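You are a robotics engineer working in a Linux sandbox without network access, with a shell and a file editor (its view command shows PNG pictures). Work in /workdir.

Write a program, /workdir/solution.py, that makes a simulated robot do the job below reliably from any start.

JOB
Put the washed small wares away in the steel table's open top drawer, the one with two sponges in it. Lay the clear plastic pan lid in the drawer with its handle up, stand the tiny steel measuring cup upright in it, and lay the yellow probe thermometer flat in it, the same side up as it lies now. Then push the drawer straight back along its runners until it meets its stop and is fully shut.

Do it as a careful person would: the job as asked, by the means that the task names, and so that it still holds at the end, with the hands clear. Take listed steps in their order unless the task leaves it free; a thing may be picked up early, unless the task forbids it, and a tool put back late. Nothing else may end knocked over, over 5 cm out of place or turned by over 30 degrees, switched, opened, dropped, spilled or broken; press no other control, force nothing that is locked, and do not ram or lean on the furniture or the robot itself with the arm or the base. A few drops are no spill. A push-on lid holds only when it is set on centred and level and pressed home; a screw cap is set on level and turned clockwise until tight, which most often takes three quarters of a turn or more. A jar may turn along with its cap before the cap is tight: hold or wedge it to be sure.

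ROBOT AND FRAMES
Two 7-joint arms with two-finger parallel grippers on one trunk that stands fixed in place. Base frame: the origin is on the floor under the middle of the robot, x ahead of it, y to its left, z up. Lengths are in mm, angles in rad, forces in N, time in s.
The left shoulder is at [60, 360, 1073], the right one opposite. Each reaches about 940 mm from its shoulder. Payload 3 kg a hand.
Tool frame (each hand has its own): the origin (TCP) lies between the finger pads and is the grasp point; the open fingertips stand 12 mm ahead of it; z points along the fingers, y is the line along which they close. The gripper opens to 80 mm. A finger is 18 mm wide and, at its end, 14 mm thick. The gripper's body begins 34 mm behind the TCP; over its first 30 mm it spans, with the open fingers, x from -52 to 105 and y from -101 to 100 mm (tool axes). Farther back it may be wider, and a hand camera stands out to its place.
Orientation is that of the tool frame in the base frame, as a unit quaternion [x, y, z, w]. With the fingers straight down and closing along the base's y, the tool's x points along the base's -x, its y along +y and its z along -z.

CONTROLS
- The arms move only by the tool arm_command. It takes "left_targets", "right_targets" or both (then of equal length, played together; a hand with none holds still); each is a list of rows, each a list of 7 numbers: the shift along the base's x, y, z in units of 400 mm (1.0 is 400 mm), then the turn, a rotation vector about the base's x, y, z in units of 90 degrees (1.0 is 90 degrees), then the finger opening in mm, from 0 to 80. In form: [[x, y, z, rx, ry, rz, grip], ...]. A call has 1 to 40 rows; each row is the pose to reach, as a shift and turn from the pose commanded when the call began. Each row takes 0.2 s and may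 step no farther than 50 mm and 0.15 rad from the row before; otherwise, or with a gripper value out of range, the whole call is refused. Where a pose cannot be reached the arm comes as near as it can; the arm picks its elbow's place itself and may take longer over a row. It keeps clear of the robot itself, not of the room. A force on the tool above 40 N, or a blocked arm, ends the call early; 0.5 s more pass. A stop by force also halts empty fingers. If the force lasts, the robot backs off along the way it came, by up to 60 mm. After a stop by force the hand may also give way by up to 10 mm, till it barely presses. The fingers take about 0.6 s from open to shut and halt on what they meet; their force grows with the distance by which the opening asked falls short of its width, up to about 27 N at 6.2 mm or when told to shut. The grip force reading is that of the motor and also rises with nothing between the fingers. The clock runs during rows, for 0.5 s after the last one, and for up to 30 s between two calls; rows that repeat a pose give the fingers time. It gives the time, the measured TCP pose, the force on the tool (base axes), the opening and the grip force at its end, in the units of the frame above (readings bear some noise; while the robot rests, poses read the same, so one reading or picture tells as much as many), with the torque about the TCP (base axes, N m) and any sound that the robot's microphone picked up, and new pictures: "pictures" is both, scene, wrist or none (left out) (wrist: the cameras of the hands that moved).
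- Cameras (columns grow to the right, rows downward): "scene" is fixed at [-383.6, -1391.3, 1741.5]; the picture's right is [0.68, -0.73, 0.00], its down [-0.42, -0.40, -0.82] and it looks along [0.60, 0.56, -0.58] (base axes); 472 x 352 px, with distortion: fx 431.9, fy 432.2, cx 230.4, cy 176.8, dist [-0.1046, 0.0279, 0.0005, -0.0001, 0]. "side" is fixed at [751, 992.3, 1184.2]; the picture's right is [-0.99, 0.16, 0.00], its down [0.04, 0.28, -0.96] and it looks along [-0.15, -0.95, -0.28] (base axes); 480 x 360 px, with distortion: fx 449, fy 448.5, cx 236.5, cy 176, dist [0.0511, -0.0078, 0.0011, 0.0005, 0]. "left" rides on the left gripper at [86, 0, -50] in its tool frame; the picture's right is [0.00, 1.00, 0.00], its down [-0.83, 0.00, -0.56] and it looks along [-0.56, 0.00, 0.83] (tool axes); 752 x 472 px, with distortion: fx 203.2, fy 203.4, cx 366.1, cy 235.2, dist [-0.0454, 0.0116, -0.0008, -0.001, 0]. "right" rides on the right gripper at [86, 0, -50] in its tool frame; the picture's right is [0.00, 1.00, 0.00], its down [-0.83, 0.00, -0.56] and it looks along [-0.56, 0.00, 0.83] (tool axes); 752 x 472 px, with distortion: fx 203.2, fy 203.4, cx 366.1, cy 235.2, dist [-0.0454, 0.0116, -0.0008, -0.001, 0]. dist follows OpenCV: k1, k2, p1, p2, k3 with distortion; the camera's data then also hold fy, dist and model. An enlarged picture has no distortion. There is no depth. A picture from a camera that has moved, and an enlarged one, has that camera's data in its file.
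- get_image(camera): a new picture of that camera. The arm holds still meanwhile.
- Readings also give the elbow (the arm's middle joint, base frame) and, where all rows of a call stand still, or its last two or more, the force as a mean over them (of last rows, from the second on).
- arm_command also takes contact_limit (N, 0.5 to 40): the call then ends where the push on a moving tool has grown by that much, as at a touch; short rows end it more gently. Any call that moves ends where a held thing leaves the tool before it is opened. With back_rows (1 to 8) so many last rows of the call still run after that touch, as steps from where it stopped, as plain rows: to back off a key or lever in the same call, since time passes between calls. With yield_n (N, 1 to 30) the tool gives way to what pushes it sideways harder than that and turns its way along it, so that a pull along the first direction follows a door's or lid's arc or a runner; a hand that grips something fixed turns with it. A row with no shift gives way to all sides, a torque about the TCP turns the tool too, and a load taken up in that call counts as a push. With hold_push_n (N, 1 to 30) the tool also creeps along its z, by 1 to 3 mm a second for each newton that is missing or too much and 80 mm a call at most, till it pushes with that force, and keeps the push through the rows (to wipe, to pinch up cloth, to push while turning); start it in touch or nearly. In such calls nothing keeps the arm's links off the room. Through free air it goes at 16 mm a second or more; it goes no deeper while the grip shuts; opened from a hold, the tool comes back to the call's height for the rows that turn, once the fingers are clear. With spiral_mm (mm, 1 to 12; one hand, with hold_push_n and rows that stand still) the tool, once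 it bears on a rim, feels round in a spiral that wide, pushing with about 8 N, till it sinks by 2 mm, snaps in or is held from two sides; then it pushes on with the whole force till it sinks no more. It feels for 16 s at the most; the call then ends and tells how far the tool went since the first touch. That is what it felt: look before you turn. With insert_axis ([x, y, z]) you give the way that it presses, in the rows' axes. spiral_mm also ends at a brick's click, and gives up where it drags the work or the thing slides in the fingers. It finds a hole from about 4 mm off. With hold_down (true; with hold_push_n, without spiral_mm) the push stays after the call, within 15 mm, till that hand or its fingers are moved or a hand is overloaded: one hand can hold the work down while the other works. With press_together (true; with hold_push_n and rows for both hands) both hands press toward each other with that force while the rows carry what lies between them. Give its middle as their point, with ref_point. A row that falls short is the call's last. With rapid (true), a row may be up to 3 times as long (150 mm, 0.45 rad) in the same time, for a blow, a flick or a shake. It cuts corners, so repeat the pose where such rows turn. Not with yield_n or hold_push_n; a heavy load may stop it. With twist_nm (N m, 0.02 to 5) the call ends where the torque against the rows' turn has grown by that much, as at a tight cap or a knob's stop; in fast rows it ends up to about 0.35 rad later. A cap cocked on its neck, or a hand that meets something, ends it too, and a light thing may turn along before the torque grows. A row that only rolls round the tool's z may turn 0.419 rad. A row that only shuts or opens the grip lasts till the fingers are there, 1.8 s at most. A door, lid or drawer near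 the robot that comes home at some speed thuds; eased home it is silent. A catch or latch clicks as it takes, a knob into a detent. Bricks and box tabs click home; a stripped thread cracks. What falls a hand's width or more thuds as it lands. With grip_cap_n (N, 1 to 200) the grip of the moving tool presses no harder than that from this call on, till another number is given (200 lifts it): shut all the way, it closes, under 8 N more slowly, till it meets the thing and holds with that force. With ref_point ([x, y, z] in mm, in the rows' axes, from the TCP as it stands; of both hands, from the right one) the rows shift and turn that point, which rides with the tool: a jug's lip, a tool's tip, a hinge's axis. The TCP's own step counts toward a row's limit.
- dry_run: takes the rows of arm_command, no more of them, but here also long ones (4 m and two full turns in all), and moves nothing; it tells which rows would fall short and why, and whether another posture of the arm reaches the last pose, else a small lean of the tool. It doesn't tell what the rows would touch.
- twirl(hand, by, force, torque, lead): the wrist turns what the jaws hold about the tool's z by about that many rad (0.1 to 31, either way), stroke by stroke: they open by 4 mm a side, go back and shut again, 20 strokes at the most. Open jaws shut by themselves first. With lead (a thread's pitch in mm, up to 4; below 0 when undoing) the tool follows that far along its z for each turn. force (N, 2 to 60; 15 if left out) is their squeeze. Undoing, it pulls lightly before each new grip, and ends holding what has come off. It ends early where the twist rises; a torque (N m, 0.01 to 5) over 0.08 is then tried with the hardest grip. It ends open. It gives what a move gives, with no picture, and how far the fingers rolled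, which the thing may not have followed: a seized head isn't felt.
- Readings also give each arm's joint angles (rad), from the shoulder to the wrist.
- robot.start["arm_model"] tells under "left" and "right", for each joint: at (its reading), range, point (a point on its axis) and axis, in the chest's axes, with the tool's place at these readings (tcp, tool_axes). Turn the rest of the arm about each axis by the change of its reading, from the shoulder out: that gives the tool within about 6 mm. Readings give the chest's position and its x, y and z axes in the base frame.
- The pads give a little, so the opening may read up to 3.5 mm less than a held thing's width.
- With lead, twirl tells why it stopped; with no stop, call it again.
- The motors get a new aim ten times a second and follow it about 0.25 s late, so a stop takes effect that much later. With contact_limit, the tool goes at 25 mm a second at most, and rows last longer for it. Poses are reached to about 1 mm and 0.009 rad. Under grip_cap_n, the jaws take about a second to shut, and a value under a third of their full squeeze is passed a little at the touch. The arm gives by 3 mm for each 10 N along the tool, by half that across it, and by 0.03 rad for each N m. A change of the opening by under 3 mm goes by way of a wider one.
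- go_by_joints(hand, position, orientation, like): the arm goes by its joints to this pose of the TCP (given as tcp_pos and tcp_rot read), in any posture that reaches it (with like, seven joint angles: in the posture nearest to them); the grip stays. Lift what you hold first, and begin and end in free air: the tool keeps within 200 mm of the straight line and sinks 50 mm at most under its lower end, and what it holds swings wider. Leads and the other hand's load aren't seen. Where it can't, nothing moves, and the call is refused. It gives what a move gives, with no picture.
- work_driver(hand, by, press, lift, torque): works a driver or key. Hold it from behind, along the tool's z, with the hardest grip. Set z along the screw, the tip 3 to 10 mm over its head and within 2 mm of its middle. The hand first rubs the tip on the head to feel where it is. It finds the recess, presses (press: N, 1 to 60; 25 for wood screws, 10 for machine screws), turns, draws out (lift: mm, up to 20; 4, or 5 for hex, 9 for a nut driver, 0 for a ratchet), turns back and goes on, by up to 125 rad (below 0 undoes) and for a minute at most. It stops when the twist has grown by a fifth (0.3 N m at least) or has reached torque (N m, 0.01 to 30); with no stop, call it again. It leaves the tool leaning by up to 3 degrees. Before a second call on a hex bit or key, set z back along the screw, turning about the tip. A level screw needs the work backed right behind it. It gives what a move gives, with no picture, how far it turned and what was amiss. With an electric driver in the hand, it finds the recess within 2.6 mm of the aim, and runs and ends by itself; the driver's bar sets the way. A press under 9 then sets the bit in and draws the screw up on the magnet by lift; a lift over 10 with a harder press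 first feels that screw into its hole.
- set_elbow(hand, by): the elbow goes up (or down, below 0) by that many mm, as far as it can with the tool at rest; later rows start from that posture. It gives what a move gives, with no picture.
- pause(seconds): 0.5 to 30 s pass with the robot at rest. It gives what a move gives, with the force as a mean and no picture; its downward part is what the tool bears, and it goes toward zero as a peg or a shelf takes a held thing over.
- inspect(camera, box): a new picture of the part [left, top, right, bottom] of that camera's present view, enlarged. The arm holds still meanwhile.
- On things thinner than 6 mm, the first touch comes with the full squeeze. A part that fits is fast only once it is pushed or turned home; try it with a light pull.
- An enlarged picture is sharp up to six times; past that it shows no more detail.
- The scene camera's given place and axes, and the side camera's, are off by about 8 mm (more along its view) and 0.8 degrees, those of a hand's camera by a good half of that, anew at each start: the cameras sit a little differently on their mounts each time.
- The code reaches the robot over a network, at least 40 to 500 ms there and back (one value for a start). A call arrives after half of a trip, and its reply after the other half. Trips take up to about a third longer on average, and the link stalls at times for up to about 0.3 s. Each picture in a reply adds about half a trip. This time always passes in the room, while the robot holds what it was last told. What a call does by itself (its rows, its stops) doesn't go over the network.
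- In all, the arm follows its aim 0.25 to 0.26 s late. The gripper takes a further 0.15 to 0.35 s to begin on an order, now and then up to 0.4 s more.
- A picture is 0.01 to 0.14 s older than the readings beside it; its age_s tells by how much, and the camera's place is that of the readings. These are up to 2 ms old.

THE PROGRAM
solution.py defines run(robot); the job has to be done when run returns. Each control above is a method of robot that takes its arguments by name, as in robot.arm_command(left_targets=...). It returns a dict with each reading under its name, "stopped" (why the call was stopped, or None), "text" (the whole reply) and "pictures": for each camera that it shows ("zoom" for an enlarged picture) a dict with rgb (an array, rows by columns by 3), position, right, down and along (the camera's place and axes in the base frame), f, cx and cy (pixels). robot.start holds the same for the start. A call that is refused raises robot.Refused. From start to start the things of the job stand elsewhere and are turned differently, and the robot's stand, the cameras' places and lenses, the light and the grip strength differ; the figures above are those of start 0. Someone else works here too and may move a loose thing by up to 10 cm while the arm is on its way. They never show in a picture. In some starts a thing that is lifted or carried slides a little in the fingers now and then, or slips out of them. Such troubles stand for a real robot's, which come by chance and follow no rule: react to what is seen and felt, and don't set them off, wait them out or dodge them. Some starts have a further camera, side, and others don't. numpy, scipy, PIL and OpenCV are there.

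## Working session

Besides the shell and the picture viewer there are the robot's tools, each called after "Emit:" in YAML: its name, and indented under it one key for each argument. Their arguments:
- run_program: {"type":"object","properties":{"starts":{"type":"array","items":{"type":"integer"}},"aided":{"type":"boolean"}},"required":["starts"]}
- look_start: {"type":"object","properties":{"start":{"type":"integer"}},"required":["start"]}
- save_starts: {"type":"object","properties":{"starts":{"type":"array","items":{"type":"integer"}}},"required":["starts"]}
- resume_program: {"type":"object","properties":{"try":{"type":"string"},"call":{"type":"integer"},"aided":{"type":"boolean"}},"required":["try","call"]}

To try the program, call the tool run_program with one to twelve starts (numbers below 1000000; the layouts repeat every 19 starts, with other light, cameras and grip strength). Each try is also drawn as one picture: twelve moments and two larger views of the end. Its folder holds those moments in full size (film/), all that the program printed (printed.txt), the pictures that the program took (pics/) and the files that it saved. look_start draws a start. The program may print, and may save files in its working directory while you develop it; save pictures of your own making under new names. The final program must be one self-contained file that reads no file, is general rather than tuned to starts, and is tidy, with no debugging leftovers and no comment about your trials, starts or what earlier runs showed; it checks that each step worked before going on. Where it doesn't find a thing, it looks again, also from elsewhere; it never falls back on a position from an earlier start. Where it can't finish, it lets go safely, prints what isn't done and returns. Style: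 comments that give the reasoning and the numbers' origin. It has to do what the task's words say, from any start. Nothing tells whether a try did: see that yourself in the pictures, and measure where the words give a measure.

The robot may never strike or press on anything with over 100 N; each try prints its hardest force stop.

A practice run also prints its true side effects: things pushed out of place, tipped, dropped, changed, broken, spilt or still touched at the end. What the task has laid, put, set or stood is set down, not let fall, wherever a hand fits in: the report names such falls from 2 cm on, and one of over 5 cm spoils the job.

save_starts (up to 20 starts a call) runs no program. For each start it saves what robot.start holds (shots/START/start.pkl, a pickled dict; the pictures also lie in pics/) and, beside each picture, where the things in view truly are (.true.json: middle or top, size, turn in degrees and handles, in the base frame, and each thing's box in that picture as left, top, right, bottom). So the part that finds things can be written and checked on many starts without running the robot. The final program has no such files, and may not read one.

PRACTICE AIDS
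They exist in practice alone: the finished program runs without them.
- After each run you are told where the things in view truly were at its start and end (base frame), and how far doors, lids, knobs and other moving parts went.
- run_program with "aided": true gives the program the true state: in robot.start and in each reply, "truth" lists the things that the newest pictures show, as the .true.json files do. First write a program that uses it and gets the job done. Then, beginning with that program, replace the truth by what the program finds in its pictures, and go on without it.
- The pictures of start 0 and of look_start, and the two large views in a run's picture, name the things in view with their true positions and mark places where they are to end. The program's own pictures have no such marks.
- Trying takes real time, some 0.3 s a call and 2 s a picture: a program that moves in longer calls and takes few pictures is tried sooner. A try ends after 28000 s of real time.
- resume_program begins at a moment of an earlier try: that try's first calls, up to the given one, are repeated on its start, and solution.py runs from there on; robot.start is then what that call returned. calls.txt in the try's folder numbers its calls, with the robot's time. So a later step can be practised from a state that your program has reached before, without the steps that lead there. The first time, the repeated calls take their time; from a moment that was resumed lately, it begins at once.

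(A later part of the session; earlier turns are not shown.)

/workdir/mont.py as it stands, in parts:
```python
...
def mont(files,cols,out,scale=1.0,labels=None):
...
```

Emit:
run_program:
  starts: [139,140,141,142,143,144,145,146,147,148]

```text
start 139: the program ran to its end; ended at 222 s after 100 calls; force stops 0; side effects: none; picture: runs/028_start139/film.png
truly, at the start (base frame, mm): clear pan lid middle [547.0, -955.0, 852.0], turned -143.0 degrees; landing table top drawer tray top [748.0, -101.0, 625.0], turned -135.0 degrees; tiny measuring cup middle [945.0, -447.0, 900.0], turned 87.0 degrees; probe thermometer middle [781.0, -303.0, 889.0], turned 46.0 degrees; landing table top drawer middle [676.0, -29.0, 685.0], slid to 330.0 (shut 0.0, open 440.0)
truly, at the end (base frame, mm): clear pan lid middle [942.0, -467.0, 636.0], turned 135.0 degrees; tiny measuring cup middle [947.0, -297.0, 644.0], turned -3.0 degrees; probe thermometer middle [796.0, -327.0, 633.0], turned 165.0 degrees; landing table top drawer middle [910.0, -262.0, 685.0], slid to -0.0 (shut 0.0, open 440.0); pot brush middle [1143.0, 97.0, 902.0], turned -132.0 degrees; sponge middle [933.0, -184.0, 641.0]
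truly, parts that move: landing table top drawer slides from 0 (shut) to 440 (open) mm: 330 at the start, -0 to 330 on the way, -0 at the end; sanitizer pail bail turns from 0 (shut) to 220 (open) degrees: -0 at the start, -0 to -0 on the way, -0 at the end; landing table middle drawer slides from 0 (shut) to 440 (open) mm: -0 at the start, -0 to -0 on the way, -0 at the end; suds pail bail turns from 0 (shut) to 220 (open) degrees: -0 at the start, -0 to -0 on the way, -0 at the end
Done: all three are in the drawer, and it is shut.

start 140: the program ran to its end; ended at 215 s after 89 calls; force stops 0; side effects: none; picture: runs/028_start140/film.png
truly, at the start (base frame, mm): clear pan lid middle [485.0, -950.0, 852.0], turned -137.0 degrees; landing table top drawer tray top [712.0, -136.0, 625.0], turned -135.0 degrees; tiny measuring cup middle [739.0, -442.0, 900.0], turned 0.0 degrees; probe thermometer middle [829.0, -304.0, 889.0], turned -35.0 degrees; landing table top drawer middle [641.0, -65.0, 685.0], slid to 330.0 (shut 0.0, open 440.0)
truly, at the end (base frame, mm): clear pan lid middle [905.0, -501.0, 636.0], turned 135.0 degrees; tiny measuring cup middle [908.0, -327.0, 644.0], turned -90.0 degrees; probe thermometer middle [762.0, -346.0, 633.0], turned 166.0 degrees; landing table top drawer middle [874.0, -298.0, 685.0], slid to -0.0 (shut 0.0, open 440.0); sponge middle [898.0, -219.0, 641.0]
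truly, parts that move: landing table top drawer slides from 0 (shut) to 440 (open) mm: 330 at the start, -0 to 330 on the way, -0 at the end; sanitizer pail bail turns from 0 (shut) to 220 (open) degrees: -0 at the start, -0 to -0 on the way, -0 at the end; landing table middle drawer slides from 0 (shut) to 440 (open) mm: -0 at the start, -0 to -0 on the way, -0 at the end
Done: all three are in the drawer, and it is shut.

start 141: the program ran to its end; ended at 234 s after 114 calls; force stops 0; side effects: none; picture: runs/028_start141/film.png
truly, at the start (base frame, mm): clear pan lid middle [632.0, -677.0, 852.0], turned -29.0 degrees; landing table top drawer tray top [818.0, 112.0, 625.0], turned -135.0 degrees; tiny measuring cup middle [903.0, -230.0, 900.0], turned 16.0 degrees; probe thermometer middle [900.0, -11.0, 889.0], turned 79.0 degrees; landing table top drawer middle [747.0, 183.0, 685.0], slid to 330.0 (shut 0.0, open 440.0)
truly, at the end (base frame, mm): clear pan lid middle [1011.0, -258.0, 636.0], turned -45.0 degrees; tiny measuring cup middle [827.0, -134.0, 644.0], turned -154.0 degrees; probe thermometer middle [958.0, -136.0, 633.0], turned 15.0 degrees; landing table top drawer middle [980.0, -50.0, 685.0], slid to -0.0 (shut 0.0, open 440.0); pot brush middle [1212.0, 311.0, 902.0], turned -132.0 degrees; sponge middle [1004.0, 29.0, 641.0]
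truly, parts that move: landing table top drawer slides from 0 (shut) to 440 (open) mm: 330 at the start, -0 to 330 on the way, -0 at the end; sanitizer pail bail turns from 0 (shut) to 220 (open) degrees: -0 at the start, -0 to -0 on the way, -0 at the end; landing table middle drawer slides from 0 (shut) to 440 (open) mm: -0 at the start, -0 to -0 on the way, -0 at the end
Done: all three are in the drawer, and it is shut.

start 142: the program ran to its end; ended at 241 s after 101 calls; force stops 0; side effects: none; picture: runs/028_start142/film.png
truly, at the start (base frame, mm): clear pan lid middle [463.0, -897.0, 852.0], turned -25.0 degrees; landing table top drawer tray top [677.0, -101.0, 625.0], turned -135.0 degrees; tiny measuring cup middle [644.0, -422.0, 900.0], turned -91.0 degrees; probe thermometer middle [775.0, -229.0, 889.0], turned -103.0 degrees; landing table top drawer middle [606.0, -29.0, 685.0], slid to 330.0 (shut 0.0, open 440.0)
truly, at the end (base frame, mm): clear pan lid middle [872.0, -467.0, 636.0], turned -45.0 degrees; tiny measuring cup middle [785.0, -294.0, 644.0], turned -1.0 degrees; probe thermometer middle [839.0, -256.0, 633.0], turned 135.0 degrees; landing table top drawer middle [839.0, -263.0, 685.0], slid to -0.0 (shut 0.0, open 440.0); sponge middle [863.0, -184.0, 641.0]
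truly, parts that move: landing table top drawer slides from 0 (shut) to 440 (open) mm: 330 at the start, -0 to 330 on the way, -0 at the end; sanitizer pail bail turns from 0 (shut) to 220 (open) degrees: -0 at the start, -0 to -0 on the way, -0 at the end; landing table middle drawer slides from 0 (shut) to 440 (open) mm: -0 at the start, -0 to -0 on the way, -0 at the end
Setback: the pan lid has slipped out of the fingers.
Done: all three are in the drawer, and it is shut.

start 143: the program ran to its end; ended at 194 s after 99 calls; force stops 0; side effects: none; picture: runs/028_start143/film.png
truly, at the start (base frame, mm): clear pan lid middle [626.0, -764.0, 852.0], turned 12.0 degrees; landing table top drawer tray top [748.0, -101.0, 625.0], turned -135.0 degrees; tiny measuring cup middle [961.0, -313.0, 900.0], turned 7.0 degrees; probe thermometer middle [682.0, -325.0, 889.0], turned 68.0 degrees; landing table top drawer middle [676.0, -29.0, 685.0], slid to 330.0 (shut 0.0, open 440.0)
truly, at the end (base frame, mm): clear pan lid middle [939.0, -469.0, 636.0], turned -45.0 degrees; tiny measuring cup middle [956.0, -293.0, 644.0], turned -83.0 degrees; probe thermometer middle [805.0, -307.0, 633.0], turned 165.0 degrees; landing table top drawer middle [910.0, -262.0, 685.0], slid to -0.0 (shut 0.0, open 440.0); sponge middle [933.0, -184.0, 641.0]
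truly, parts that move: landing table top drawer slides from 0 (shut) to 440 (open) mm: 330 at the start, -0 to 330 on the way, -0 at the end; sanitizer pail bail turns from 0 (shut) to 220 (open) degrees: -0 at the start, -0 to -0 on the way, -0 at the end; landing table middle drawer slides from 0 (shut) to 440 (open) mm: -0 at the start, -0 to -0 on the way, -0 at the end; suds pail bail turns from 0 (shut) to 220 (open) degrees: -0 at the start, -0 to -0 on the way, -0 at the end
Done: all three are in the drawer, and it is shut.

start 144: the program ran to its end; ended at 242 s after 124 calls; force stops 0; side effects: none; picture: runs/028_start144/film.png
truly, at the start (base frame, mm): clear pan lid middle [626.0, -588.0, 852.0], turned -96.0 degrees; landing table top drawer tray top [818.0, 111.0, 625.0], turned -135.0 degrees; tiny measuring cup middle [987.0, -308.0, 900.0], turned 115.0 degrees; probe thermometer middle [837.0, -83.0, 889.0], turned -97.0 degrees; landing table top drawer middle [747.0, 183.0, 685.0], slid to 330.0 (shut 0.0, open 440.0)
truly, at the end (base frame, mm): clear pan lid middle [1015.0, -253.0, 636.0], turned 135.0 degrees; tiny measuring cup middle [829.0, -134.0, 644.0], turned -61.0 degrees; probe thermometer middle [866.0, -97.0, 633.0], turned 134.0 degrees; landing table top drawer middle [980.0, -51.0, 685.0], slid to -0.0 (shut 0.0, open 440.0); sponge middle [1004.0, 28.0, 641.0]
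truly, parts that move: landing table top drawer slides from 0 (shut) to 440 (open) mm: 330 at the start, -0 to 330 on the way, -0 at the end; sanitizer pail bail turns from 0 (shut) to 220 (open) degrees: -0 at the start, -0 to -0 on the way, -0 at the end; landing table middle drawer slides from 0 (shut) to 440 (open) mm: -0 at the start, -0 to -0 on the way, -0 at the end; suds pail bail turns from 0 (shut) to 220 (open) degrees: -0 at the start, -0 to -0 on the way, -0 at the end
Setback: the pan lid has slipped out of the fingers.
Done: all three are in the drawer, and it is shut.

start 145: the program ran to its end; ended at 253 s after 101 calls; force stops 0; side effects: none; picture: runs/028_start145/film.png
truly, at the start (base frame, mm): clear pan lid middle [479.0, -872.0, 852.0], turned 28.0 degrees; landing table top drawer tray top [748.0, -101.0, 625.0], turned -135.0 degrees; tiny measuring cup middle [764.0, -476.0, 900.0], turned 34.0 degrees; probe thermometer middle [792.0, -268.0, 889.0], turned 79.0 degrees; landing table top drawer middle [676.0, -29.0, 685.0], slid to 330.0 (shut 0.0, open 440.0)
truly, at the end (base frame, mm): clear pan lid middle [941.0, -467.0, 636.0], turned 135.0 degrees; tiny measuring cup middle [949.0, -298.0, 644.0], turned -60.0 degrees; probe thermometer middle [789.0, -331.0, 633.0], turned 165.0 degrees; landing table top drawer middle [910.0, -262.0, 685.0], slid to -0.0 (shut 0.0, open 440.0); sponge middle [933.0, -184.0, 641.0]
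truly, parts that move: landing table top drawer slides from 0 (shut) to 440 (open) mm: 330 at the start, -0 to 330 on the way, -0 at the end; sanitizer pail bail turns from 0 (shut) to 220 (open) degrees: -0 at the start, -0 to -0 on the way, -0 at the end; landing table middle drawer slides from 0 (shut) to 440 (open) mm: -0 at the start, -0 to -0 on the way, -0 at the end
Setback: the pan lid has slipped out of the fingers.
Done: all three are in the drawer, and it is shut.

start 146: the program ran to its end; ended at 192 s after 87 calls; force stops 0; side effects: none; picture: runs/028_start146/film.png
truly, at the start (base frame, mm): clear pan lid middle [467.0, -911.0, 852.0], turned -162.0 degrees; landing table top drawer tray top [677.0, -101.0, 625.0], turned -135.0 degrees; tiny measuring cup middle [697.0, -346.0, 900.0], turned 102.0 degrees; probe thermometer middle [897.0, -400.0, 889.0], turned 19.0 degrees; landing table top drawer middle [606.0, -29.0, 685.0], slid to 330.0 (shut 0.0, open 440.0)
truly, at the end (base frame, mm): clear pan lid middle [871.0, -468.0, 636.0], turned 135.0 degrees; tiny measuring cup middle [878.0, -298.0, 644.0], turned 12.0 degrees; probe thermometer middle [720.0, -323.0, 633.0], turned 166.0 degrees; landing table top drawer middle [839.0, -263.0, 685.0], slid to -0.0 (shut 0.0, open 440.0); sponge middle [863.0, -184.0, 641.0]
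truly, parts that move: landing table top drawer slides from 0 (shut) to 440 (open) mm: 330 at the start, -0 to 330 on the way, -0 at the end; sanitizer pail bail turns from 0 (shut) to 220 (open) degrees: -0 at the start, -0 to -0 on the way, -0 at the end; landing table middle drawer slides from 0 (shut) to 440 (open) mm: -0 at the start, -0 to -0 on the way, -0 at the end; suds pail bail turns from 0 (shut) to 220 (open) degrees: -0 at the start, -0 to -0 on the way, -0 at the end
Done: all three are in the drawer, and it is shut.

start 147: the program ran to its end; ended at 229 s after 110 calls; force stops 0; side effects: none; picture: runs/028_start147/film.png
truly, at the start (base frame, mm): clear pan lid middle [432.0, -746.0, 852.0], turned 24.0 degrees; landing table top drawer tray top [677.0, -101.0, 625.0], turned -135.0 degrees; tiny measuring cup middle [815.0, -418.0, 900.0], turned -41.0 degrees; probe thermometer middle [1030.0, -377.0, 889.0], turned 25.0 degrees; landing table top drawer middle [606.0, -29.0, 685.0], slid to 330.0 (shut 0.0, open 440.0)
truly, at the end (base frame, mm): clear pan lid middle [873.0, -466.0, 636.0], turned -45.0 degrees; tiny measuring cup middle [872.0, -292.0, 644.0], turned -131.0 degrees; probe thermometer middle [726.0, -328.0, 633.0], turned 165.0 degrees; landing table top drawer middle [839.0, -263.0, 685.0], slid to -0.0 (shut 0.0, open 440.0); sponge middle [863.0, -184.0, 641.0]
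truly, parts that move: landing table top drawer slides from 0 (shut) to 440 (open) mm: 330 at the start, -0 to 330 on the way, -0 at the end; sanitizer pail bail turns from 0 (shut) to 220 (open) degrees: -0 at the start, -0 to -0 on the way, -0 at the end; landing table middle drawer slides from 0 (shut) to 440 (open) mm: -0 at the start, -0 to -0 on the way, -0 at the end; suds pail bail turns from 0 (shut) to 220 (open) degrees: -0 at the start, -0 to -0 on the way, -0 at the end
Done: all three are in the drawer, and it is shut.

start 148: the program ran to its end; ended at 284 s after 113 calls; force stops 0; side effects: none; picture: runs/028_start148/film.png
truly, at the start (base frame, mm): clear pan lid middle [830.0, -700.0, 852.0], turned 144.0 degrees; landing table top drawer tray top [550.0, 108.0, 625.0], turned -90.0 degrees; tiny measuring cup middle [834.0, -56.0, 900.0], turned 86.0 degrees; probe thermometer middle [668.0, -108.0, 889.0], turned 70.0 degrees; landing table top drawer middle [449.0, 107.0, 685.0], slid to 330.0 (shut 0.0, open 440.0); pot brush middle [780.0, 527.0, 902.0], turned -87.0 degrees; rubber spatula middle [880.0, 522.0, 887.0], turned -93.0 degrees
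truly, at the end (base frame, mm): clear pan lid middle [944.0, -12.0, 636.0], turned -180.0 degrees; tiny measuring cup middle [823.0, 103.0, 644.0], turned 27.0 degrees; probe thermometer middle [742.0, -14.0, 633.0], turned -150.0 degrees; landing table top drawer middle [779.0, 107.0, 685.0], slid to -0.0 (shut 0.0, open 440.0); sponge middle [740.0, 180.0, 641.0]
truly, parts that move: landing table top drawer slides from 0 (shut) to 440 (open) mm: 330 at the start, -0 to 330 on the way, -0 at the end; sanitizer pail bail turns from 0 (shut) to 220 (open) degrees: -0 at the start, -0 to -0 on the way, -0 at the end; landing table middle drawer slides from 0 (shut) to 440 (open) mm: -0 at the start, -0 to -0 on the way, -0 at the end
Done: all three are in the drawer, and it is shut.
```

```bash
cd /workdir && ls runs/028_start139 runs/028_start139/pics | head -70; cat mont.py
```

```text
runs/028_start139:
calls.txt
film
film.png
pics
printed.txt
solution.py

runs/028_start139/pics:
000_left.json
000_left.png
000_right.json
000_right.png
000_scene.json
000_scene.png
000_side.json
000_side.png
004_right.json
004_right.png
006_right.json
006_right.png
009_right.json
009_right.png
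011_right.json
011_right.png
014_right.json
014_right.png
016_right.json
016_right.png
019_right.json
019_right.png
045_right.json
045_right.png
048_right.json
048_right.png
050_right.json
050_right.png
053_right.json
053_right.png
063_right.json
063_right.png
066_right.json
066_right.png
068_right.json
068_right.png
084_right.json
084_right.png
087_right.json
087_right.png
089_right.json
089_right.png
091_right.json
091_right.png
107_right.json
107_right.png
108_right.json
108_right.png
109_right.json
109_right.png
110_right.json
110_right.png
import sys,cv2,numpy as np
def mont(files,cols,out,scale=1.0,labels=None):
    ims=[]
    for i,f in enumerate(files):
        im=cv2.imread(f) if isinstance(f,str) else f
        if scale!=1: im=cv2.resize(im,None,fx=scale,fy=scale,interpolation=cv2.INTER_AREA if scale<1 else cv2.INTER_CUBIC)
        im=im.copy()
        cv2.putText(im,str(labels[i]) if labels else (f if isinstance(f,str) else str(i))[-40:],(4,14),0,0.45,(0,255,255),1)
        ims.append(im)
    h=max(i.shape[0] for i in ims);w=max(i.shape[1] for i in ims)
    rows=(len(ims)+cols-1)//cols
    M=np.zeros((rows*h,cols*w,3),np.uint8)
    for k,i in enumerate(ims):
        M[k//cols*h:k//cols*h+i.shape[0],k%cols*w:k%cols*w+i.shape[1]]=i
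    cv2.imwrite(out,M)
if __name__=='__main__':
    mont(sys.argv[4:],int(sys.argv[2]),sys.argv[1],float(sys.argv[3]))
```

```bash
cd /workdir && cat > ends.py <<'E'
import sys,glob,cv2
from mont import mont
ims=[];lab=[]
for d in sorted(glob.glob(f'runs/{sys.argv[1]}*')):
    f=sorted(glob.glob(d+'/pics/*_right.png'))[-1]
    ims.append(cv2.imread(f)[40:320,200:540]);lab.append(d.split('_')[-1])
mont(ims,int(sys.argv[2]),'v/a.png',float(sys.argv[3]),lab)
E
python3 ends.py 028 4 1.45
```

```text
(no output)
```

View /workdir/v/a.png

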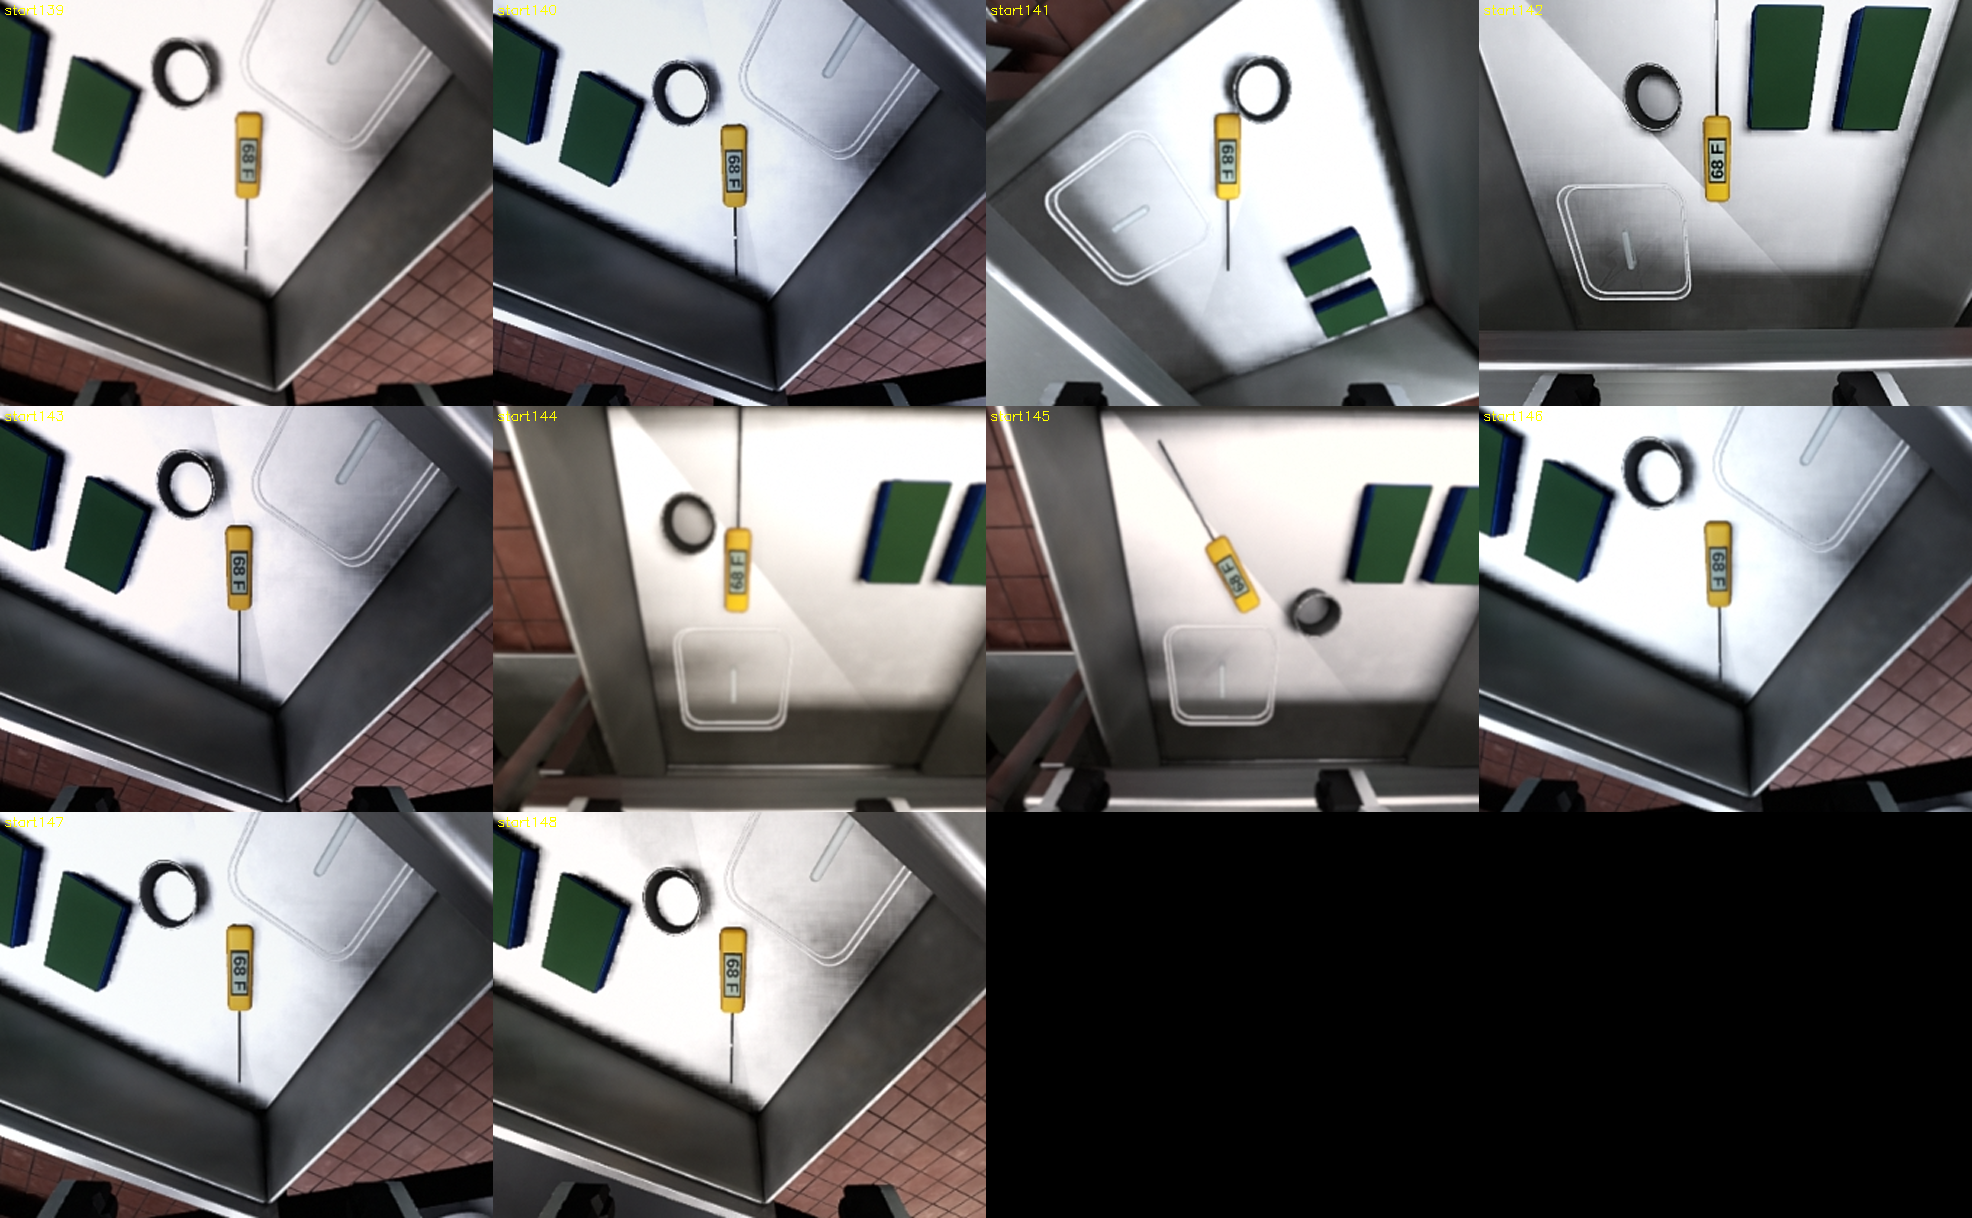

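View /workdir/runs/028_start144/film.png

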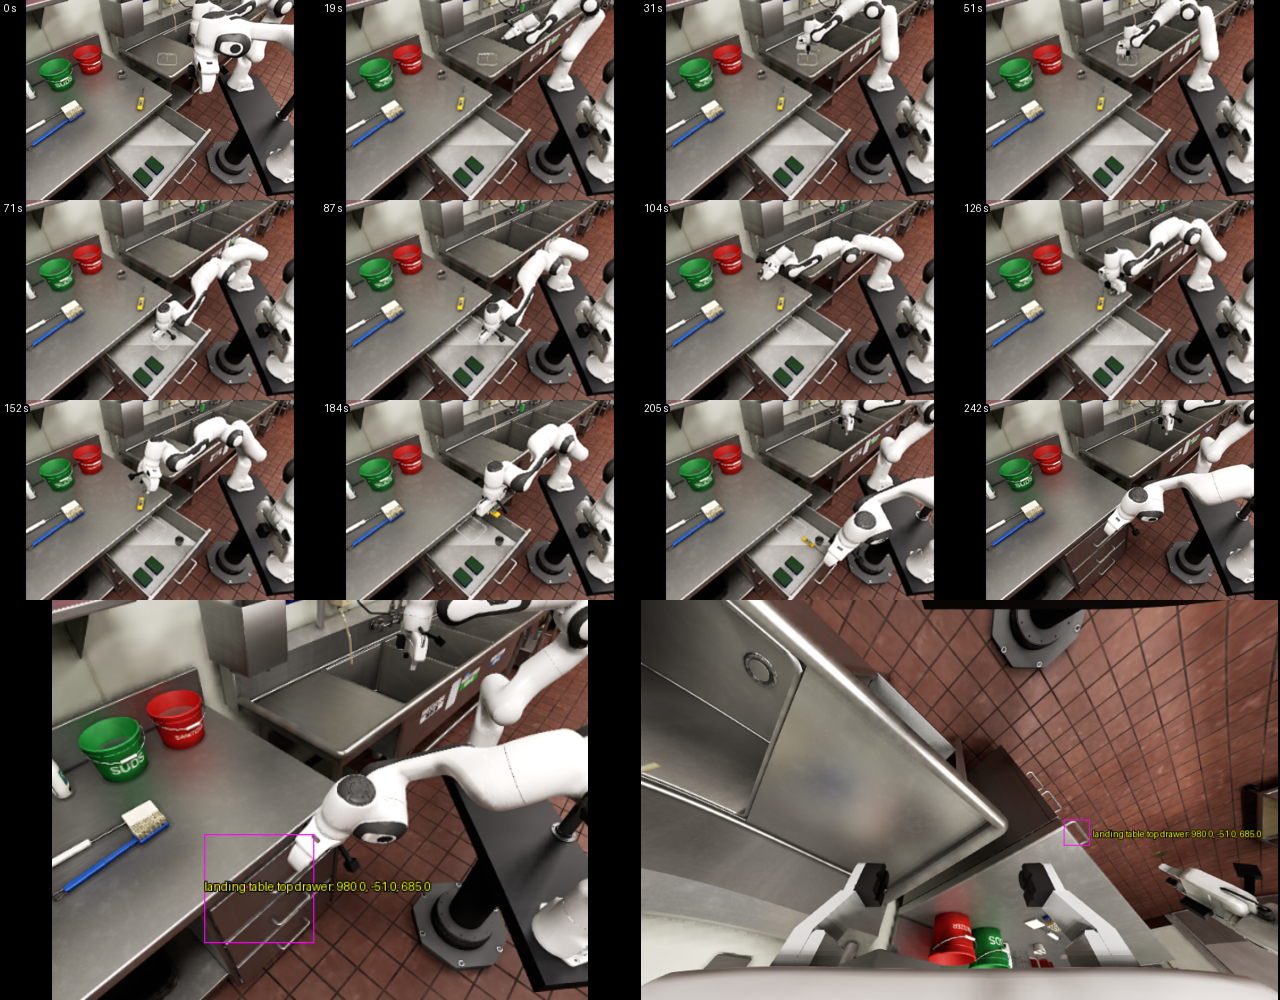

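Emit:
run_program:
  starts: [149,150,151,152,153,154,155,156,157]

```text
start 149: the program ran to its end; ended at 225 s after 112 calls; force stops 0; side effects: none; picture: runs/029_start149/film.png
truly, at the start (base frame, mm): clear pan lid middle [471.0, -983.0, 852.0], turned 69.0 degrees; landing table top drawer tray top [748.0, -101.0, 625.0], turned -135.0 degrees; tiny measuring cup middle [833.0, -327.0, 900.0], turned 0.0 degrees; probe thermometer middle [988.0, -425.0, 889.0], turned -84.0 degrees; landing table top drawer middle [676.0, -29.0, 685.0], slid to 330.0 (shut 0.0, open 440.0)
truly, at the end (base frame, mm): clear pan lid middle [940.0, -469.0, 636.0], turned -45.0 degrees; tiny measuring cup middle [955.0, -294.0, 644.0], turned -90.0 degrees; probe thermometer middle [794.0, -305.0, 633.0], turned 165.0 degrees; landing table top drawer middle [910.0, -262.0, 685.0], slid to -0.0 (shut 0.0, open 440.0); sponge middle [933.0, -184.0, 641.0]
truly, parts that move: landing table top drawer slides from 0 (shut) to 440 (open) mm: 330 at the start, -0 to 330 on the way, -0 at the end; sanitizer pail bail turns from 0 (shut) to 220 (open) degrees: -0 at the start, -0 to -0 on the way, -0 at the end; suds pail bail turns from 0 (shut) to 220 (open) degrees: -0 at the start, -0 to -0 on the way, -0 at the end
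Done: all three are in the drawer, and it is shut.

start 150: the program ran to its end; ended at 209 s after 99 calls; force stops 0; side effects: none; picture: runs/029_start150/film.png
truly, at the start (base frame, mm): clear pan lid middle [453.0, -885.0, 852.0], turned 75.0 degrees; landing table top drawer tray top [748.0, -101.0, 625.0], turned -135.0 degrees; tiny measuring cup middle [974.0, -470.0, 900.0], turned -100.0 degrees; probe thermometer middle [850.0, -277.0, 889.0], turned 24.0 degrees; landing table top drawer middle [676.0, -29.0, 685.0], slid to 330.0 (shut 0.0, open 440.0)
truly, at the end (base frame, mm): clear pan lid middle [939.0, -468.0, 636.0], turned -45.0 degrees; tiny measuring cup middle [945.0, -297.0, 644.0], turned 171.0 degrees; probe thermometer middle [794.0, -316.0, 633.0], turned 165.0 degrees; landing table top drawer middle [910.0, -262.0, 685.0], slid to -0.0 (shut 0.0, open 440.0); sponge middle [933.0, -184.0, 641.0]
truly, parts that move: landing table top drawer slides from 0 (shut) to 440 (open) mm: 330 at the start, -0 to 330 on the way, -0 at the end; sanitizer pail bail turns from 0 (shut) to 220 (open) degrees: -0 at the start, -0 to -0 on the way, -0 at the end; suds pail bail turns from 0 (shut) to 220 (open) degrees: -0 at the start, -0 to -0 on the way, -0 at the end
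Done: all three are in the drawer, and it is shut.

start 151: the program ran to its end; ended at 254 s after 124 calls; force stops 0; side effects: none; picture: runs/029_start151/film.png
truly, at the start (base frame, mm): clear pan lid middle [813.0, -530.0, 852.0], turned -91.0 degrees; landing table top drawer tray top [550.0, 7.0, 625.0], turned -90.0 degrees; tiny measuring cup middle [855.0, -147.0, 900.0], turned -23.0 degrees; probe thermometer middle [670.0, 52.0, 889.0], turned -87.0 degrees; landing table top drawer middle [449.0, 7.0, 685.0], slid to 330.0 (shut 0.0, open 440.0); pot brush middle [696.0, 427.0, 902.0], turned -87.0 degrees
truly, at the end (base frame, mm): clear pan lid middle [942.0, -117.0, 636.0], turned -180.0 degrees; tiny measuring cup middle [791.0, -42.0, 644.0], turned -69.0 degrees; probe thermometer middle [751.0, -91.0, 633.0], turned 120.0 degrees; landing table top drawer middle [779.0, 7.0, 685.0], slid to -0.0 (shut 0.0, open 440.0); pot brush middle [696.0, 427.0, 902.0], turned -87.0 degrees; sponge middle [740.0, 80.0, 641.0]
truly, parts that move: landing table top drawer slides from 0 (shut) to 440 (open) mm: 330 at the start, -0 to 330 on the way, -0 at the end; sanitizer pail bail turns from 0 (shut) to 220 (open) degrees: -0 at the start, -0 to -0 on the way, -0 at the end; landing table middle drawer slides from 0 (shut) to 440 (open) mm: -0 at the start, -0 to -0 on the way, -0 at the end; suds pail bail turns from 0 (shut) to 220 (open) degrees: -0 at the start, -0 to -0 on the way, -0 at the end
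Setback: the measuring cup has slipped out of the fingers.
Done: all three are in the drawer, and it is shut.

start 152: the program ran to its end; ended at 201 s after 99 calls; force stops 0; side effects: none; picture: runs/029_start152/film.png
truly, at the start (base frame, mm): clear pan lid middle [391.0, -1013.0, 852.0], turned 147.0 degrees; landing table top drawer tray top [606.0, -171.0, 625.0], turned -135.0 degrees; tiny measuring cup middle [718.0, -640.0, 900.0], turned 152.0 degrees; probe thermometer middle [820.0, -530.0, 889.0], turned 133.0 degrees; landing table top drawer middle [535.0, -100.0, 685.0], slid to 330.0 (shut 0.0, open 440.0)
truly, at the end (base frame, mm): clear pan lid middle [801.0, -539.0, 636.0], turned 135.0 degrees; tiny measuring cup middle [805.0, -367.0, 644.0], turned 92.0 degrees; probe thermometer middle [644.0, -396.0, 633.0], turned 165.0 degrees; landing table top drawer middle [768.0, -333.0, 685.0], slid to -0.0 (shut 0.0, open 440.0); sponge middle [792.0, -254.0, 641.0]
truly, parts that move: landing table top drawer slides from 0 (shut) to 440 (open) mm: 330 at the start, -0 to 330 on the way, -0 at the end; sanitizer pail bail turns from 0 (shut) to 220 (open) degrees: -0 at the start, -0 to -0 on the way, -0 at the end; landing table middle drawer slides from 0 (shut) to 440 (open) mm: -0 at the start, -0 to -0 on the way, -0 at the end; suds pail bail turns from 0 (shut) to 220 (open) degrees: -0 at the start, -0 to -0 on the way, -0 at the end
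Done: all three are in the drawer, and it is shut.

start 153: the program ran to its end; ended at 181 s after 87 calls; force stops 0; side effects: none; picture: runs/029_start153/film.png
truly, at the start (base frame, mm): clear pan lid middle [495.0, -812.0, 852.0], turned -54.0 degrees; landing table top drawer tray top [606.0, -171.0, 625.0], turned -135.0 degrees; tiny measuring cup middle [719.0, -608.0, 900.0], turned -89.0 degrees; probe thermometer middle [750.0, -281.0, 889.0], turned -133.0 degrees; landing table top drawer middle [535.0, -100.0, 685.0], slid to 330.0 (shut 0.0, open 440.0)
truly, at the end (base frame, mm): clear pan lid middle [799.0, -539.0, 636.0], turned -45.0 degrees; tiny measuring cup middle [805.0, -366.0, 644.0], turned -150.0 degrees; probe thermometer middle [639.0, -399.0, 633.0], turned 164.0 degrees; landing table top drawer middle [768.0, -333.0, 685.0], slid to -0.0 (shut 0.0, open 440.0); pot brush middle [1017.0, 11.0, 902.0], turned -132.0 degrees; sponge middle [792.0, -254.0, 641.0]
truly, parts that move: landing table top drawer slides from 0 (shut) to 440 (open) mm: 330 at the start, -0 to 330 on the way, -0 at the end; sanitizer pail bail turns from 0 (shut) to 220 (open) degrees: -0 at the start, -0 to -0 on the way, -0 at the end; landing table middle drawer slides from 0 (shut) to 440 (open) mm: -0 at the start, -0 to -0 on the way, -0 at the end; suds pail bail turns from 0 (shut) to 220 (open) degrees: -0 at the start, -0 to -0 on the way, -0 at the end
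Done: all three are in the drawer, and it is shut.

start 154: the program ran to its end; ended at 220 s after 87 calls; force stops 0; side effects: none; picture: runs/029_start154/film.png
truly, at the start (base frame, mm): clear pan lid middle [382.0, -841.0, 852.0], turned 87.0 degrees; landing table top drawer tray top [748.0, -30.0, 625.0], turned -135.0 degrees; tiny measuring cup middle [835.0, -425.0, 900.0], turned 119.0 degrees; probe thermometer middle [779.0, -175.0, 889.0], turned 72.0 degrees; landing table top drawer middle [676.0, 42.0, 685.0], slid to 330.0 (shut 0.0, open 440.0)
truly, at the end (base frame, mm): clear pan lid middle [942.0, -397.0, 636.0], turned 135.0 degrees; tiny measuring cup middle [932.0, -230.0, 644.0], turned 30.0 degrees; probe thermometer middle [790.0, -245.0, 633.0], turned 166.0 degrees; landing table top drawer middle [910.0, -192.0, 685.0], slid to -0.0 (shut 0.0, open 440.0); sponge middle [933.0, -113.0, 641.0]
truly, parts that move: landing table top drawer slides from 0 (shut) to 440 (open) mm: 330 at the start, -0 to 330 on the way, -0 at the end; sanitizer pail bail turns from 0 (shut) to 220 (open) degrees: -0 at the start, -0 to -0 on the way, -0 at the end; landing table middle drawer slides from 0 (shut) to 440 (open) mm: -0 at the start, -0 to -0 on the way, -0 at the end
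Done: all three are in the drawer, and it is shut.

start 155: the program ran to its end; ended at 247 s after 111 calls; force stops 0; side effects: none; picture: runs/029_start155/film.png
truly, at the start (base frame, mm): clear pan lid middle [342.0, -839.0, 852.0], turned 43.0 degrees; landing table top drawer tray top [677.0, -101.0, 625.0], turned -135.0 degrees; tiny measuring cup middle [838.0, -556.0, 900.0], turned -128.0 degrees; probe thermometer middle [914.0, -391.0, 889.0], turned 7.0 degrees; landing table top drawer middle [606.0, -29.0, 685.0], slid to 330.0 (shut 0.0, open 440.0)
truly, at the end (base frame, mm): clear pan lid middle [871.0, -468.0, 636.0], turned -45.0 degrees; tiny measuring cup middle [873.0, -291.0, 644.0], turned 144.0 degrees; probe thermometer middle [723.0, -324.0, 633.0], turned 165.0 degrees; landing table top drawer middle [839.0, -263.0, 685.0], slid to -0.0 (shut 0.0, open 440.0); sponge middle [863.0, -184.0, 641.0]
truly, parts that move: landing table top drawer slides from 0 (shut) to 440 (open) mm: 330 at the start, -0 to 330 on the way, -0 at the end; sanitizer pail bail turns from 0 (shut) to 220 (open) degrees: -0 at the start, -0 to -0 on the way, -0 at the end; landing table middle drawer slides from 0 (shut) to 440 (open) mm: -0 at the start, -0 to -0 on the way, -0 at the end; suds pail bail turns from 0 (shut) to 220 (open) degrees: -0 at the start, -0 to -0 on the way, -0 at the end
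Done: all three are in the drawer, and it is shut.

start 156: the program ran to its end; ended at 204 s after 102 calls; force stops 0; side effects: none; picture: runs/029_start156/film.png
truly, at the start (base frame, mm): clear pan lid middle [547.0, -967.0, 852.0], turned 9.0 degrees; landing table top drawer tray top [748.0, -101.0, 625.0], turned -135.0 degrees; tiny measuring cup middle [722.0, -230.0, 900.0], turned 6.0 degrees; probe thermometer middle [921.0, -248.0, 889.0], turned -91.0 degrees; landing table top drawer middle [676.0, -29.0, 685.0], slid to 330.0 (shut 0.0, open 440.0)
truly, at the end (base frame, mm): clear pan lid middle [939.0, -467.0, 636.0], turned -45.0 degrees; tiny measuring cup middle [818.0, -335.0, 644.0], turned 95.0 degrees; probe thermometer middle [909.0, -257.0, 633.0], turned 136.0 degrees; landing table top drawer middle [910.0, -263.0, 685.0], slid to -0.0 (shut 0.0, open 440.0); sponge middle [933.0, -184.0, 641.0]; pot brush middle [1171.0, 69.0, 902.0], turned -132.0 degrees
truly, parts that move: landing table top drawer slides from 0 (shut) to 440 (open) mm: 330 at the start, -0 to 330 on the way, -0 at the end; sanitizer pail bail turns from 0 (shut) to 220 (open) degrees: -0 at the start, -0 to -0 on the way, -0 at the end; landing table middle drawer slides from 0 (shut) to 440 (open) mm: -0 at the start, -0 to -0 on the way, -0 at the end; suds pail bail turns from 0 (shut) to 220 (open) degrees: -0 at the start, -0 to -0 on the way, -0 at the end
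Done: all three are in the drawer, and it is shut.

start 157: the program ran to its end; ended at 235 s after 124 calls; force stops 0; side effects: none; picture: runs/029_start157/film.png
truly, at the start (base frame, mm): clear pan lid middle [564.0, -1056.0, 852.0], turned 110.0 degrees; landing table top drawer tray top [712.0, -65.0, 625.0], turned -135.0 degrees; tiny measuring cup middle [991.0, -373.0, 900.0], turned -98.0 degrees; probe thermometer middle [903.0, -191.0, 889.0], turned 92.0 degrees; landing table top drawer middle [641.0, 6.0, 685.0], slid to 330.0 (shut 0.0, open 440.0)
truly, at the end (base frame, mm): clear pan lid middle [907.0, -431.0, 636.0], turned 135.0 degrees; tiny measuring cup middle [909.0, -256.0, 644.0], turned 177.0 degrees; probe thermometer middle [754.0, -288.0, 633.0], turned 165.0 degrees; landing table top drawer middle [874.0, -227.0, 685.0], slid to -0.0 (shut 0.0, open 440.0); sponge middle [898.0, -148.0, 641.0]
truly, parts that move: landing table top drawer slides from 0 (shut) to 440 (open) mm: 330 at the start, -0 to 330 on the way, -0 at the end; sanitizer pail bail turns from 0 (shut) to 220 (open) degrees: -0 at the start, -0 to -0 on the way, -0 at the end; landing table middle drawer slides from 0 (shut) to 440 (open) mm: -0 at the start, -0 to -0 on the way, -0 at the end; suds pail bail turns from 0 (shut) to 220 (open) degrees: -0 at the start, -0 to -0 on the way, -0 at the end
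Done: all three are in the drawer, and it is shut.
```

```bash
cd /workdir && python3 ends.py 029 3 1.5; cmp solution.py runs/029_start157/solution.py && cmp solution.py runs/028_start139/solution.py && echo same; cat runs/029_start151/calls.txt | cut -c1-150 | sed -n 50,100p
```

```text
same
50 94.1 s get_image
51 98.3 s go_by_joints
52 98.5 s get_image
53 99.9 s arm_command
54 100.0 s get_image
55 102.6 s arm_command
56 104.8 s arm_command
57 109.5 s arm_command
58 111.2 s arm_command
59 112.8 s arm_command
60 116.8 s go_by_joints
61 117.0 s get_image
62 120.5 s go_by_joints
63 120.7 s get_image
64 122.2 s arm_command
65 122.4 s get_image
66 124.8 s arm_command
67 127.0 s arm_command
68 128.4 s arm_command
69 129.5 s arm_command
70 133.2 s arm_command
71 134.9 s arm_command
72 136.3 s arm_command
73 136.4 s get_image
74 140.6 s go_by_joints
75 140.7 s get_image
76 142.1 s arm_command
77 142.3 s get_image
78 144.9 s arm_command
79 146.7 s arm_command
80 150.6 s arm_command
81 153.8 s go_by_joints
82 155.5 s arm_command
83 157.0 s arm_command
84 161.0 s arm_command
85 162.7 s arm_command
86 164.3 s arm_command
87 166.3 s arm_command
88 167.6 s arm_command
89 167.8 s get_image
90 173.9 s go_by_joints
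91 174.1 s get_image
92 178.3 s go_by_joints
93 178.4 s get_image
94 180.2 s arm_command
95 180.4 s get_image
96 183.4 s arm_command
97 185.7 s arm_command
98 188.3 s arm_command
99 189.3 s arm_command
100 193.6 s go_by_joints
```

View /workdir/v/a.png

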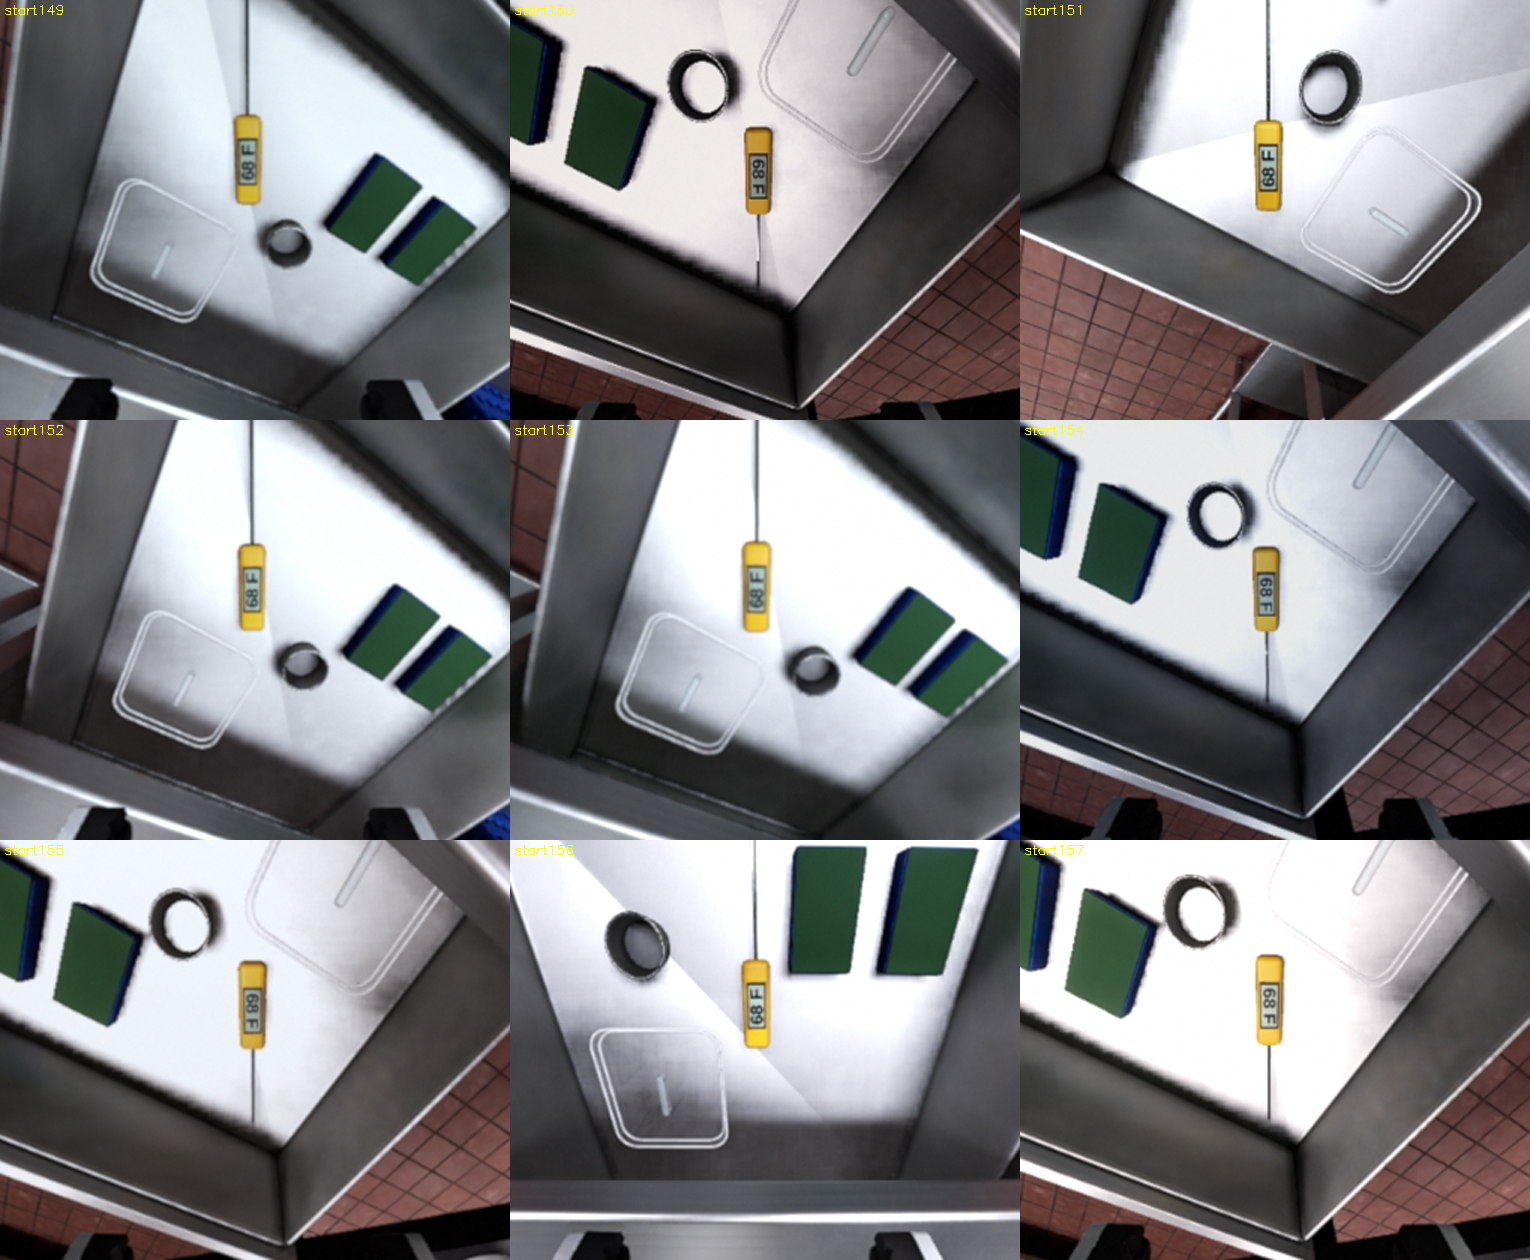

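```bash
cd /workdir && for r in 016_start100 017_start117 021_start122 021_start129; do echo "== $r"; cut -c1-170 runs/$r/printed.txt | uniq | head -8; done; echo; grep -c slipped runs/028_*/printed.txt runs/029_*/printed.txt | grep -v ':0'; cmp solution.py v/final_candidate2.py && echo "solution.py is the clean build"
```

```text
== 016_start100
Setback: the right arm fell short of its aim.
Not done: the pan lid is not in the drawer as it should be; the measuring cup is not in the drawer as it should be; the thermometer is not in the drawer as it should be; 
== 017_start117
Setback: the pan lid is not between the fingers.
Setback: the measuring cup is not between the fingers.
The measuring cup is nowhere to be seen standing or lying as it should.
Not done: the measuring cup is not in the drawer as it should be.
== 021_start122
Setback: the pan lid is not between the fingers.
Setback: there is no room for the thermometer where the hand can go.
Not done: the thermometer is not in the drawer as it should be.
== 021_start129
Setback: the pan lid is not between the fingers.
The pan lid is nowhere to be seen standing or lying as it should.
Not done: the pan lid is not in the drawer as it should be.

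runs/028_start142/printed.txt:1
runs/028_start144/printed.txt:1
runs/028_start145/printed.txt:1
runs/029_start151/printed.txt:1
solution.py is the clean build
```

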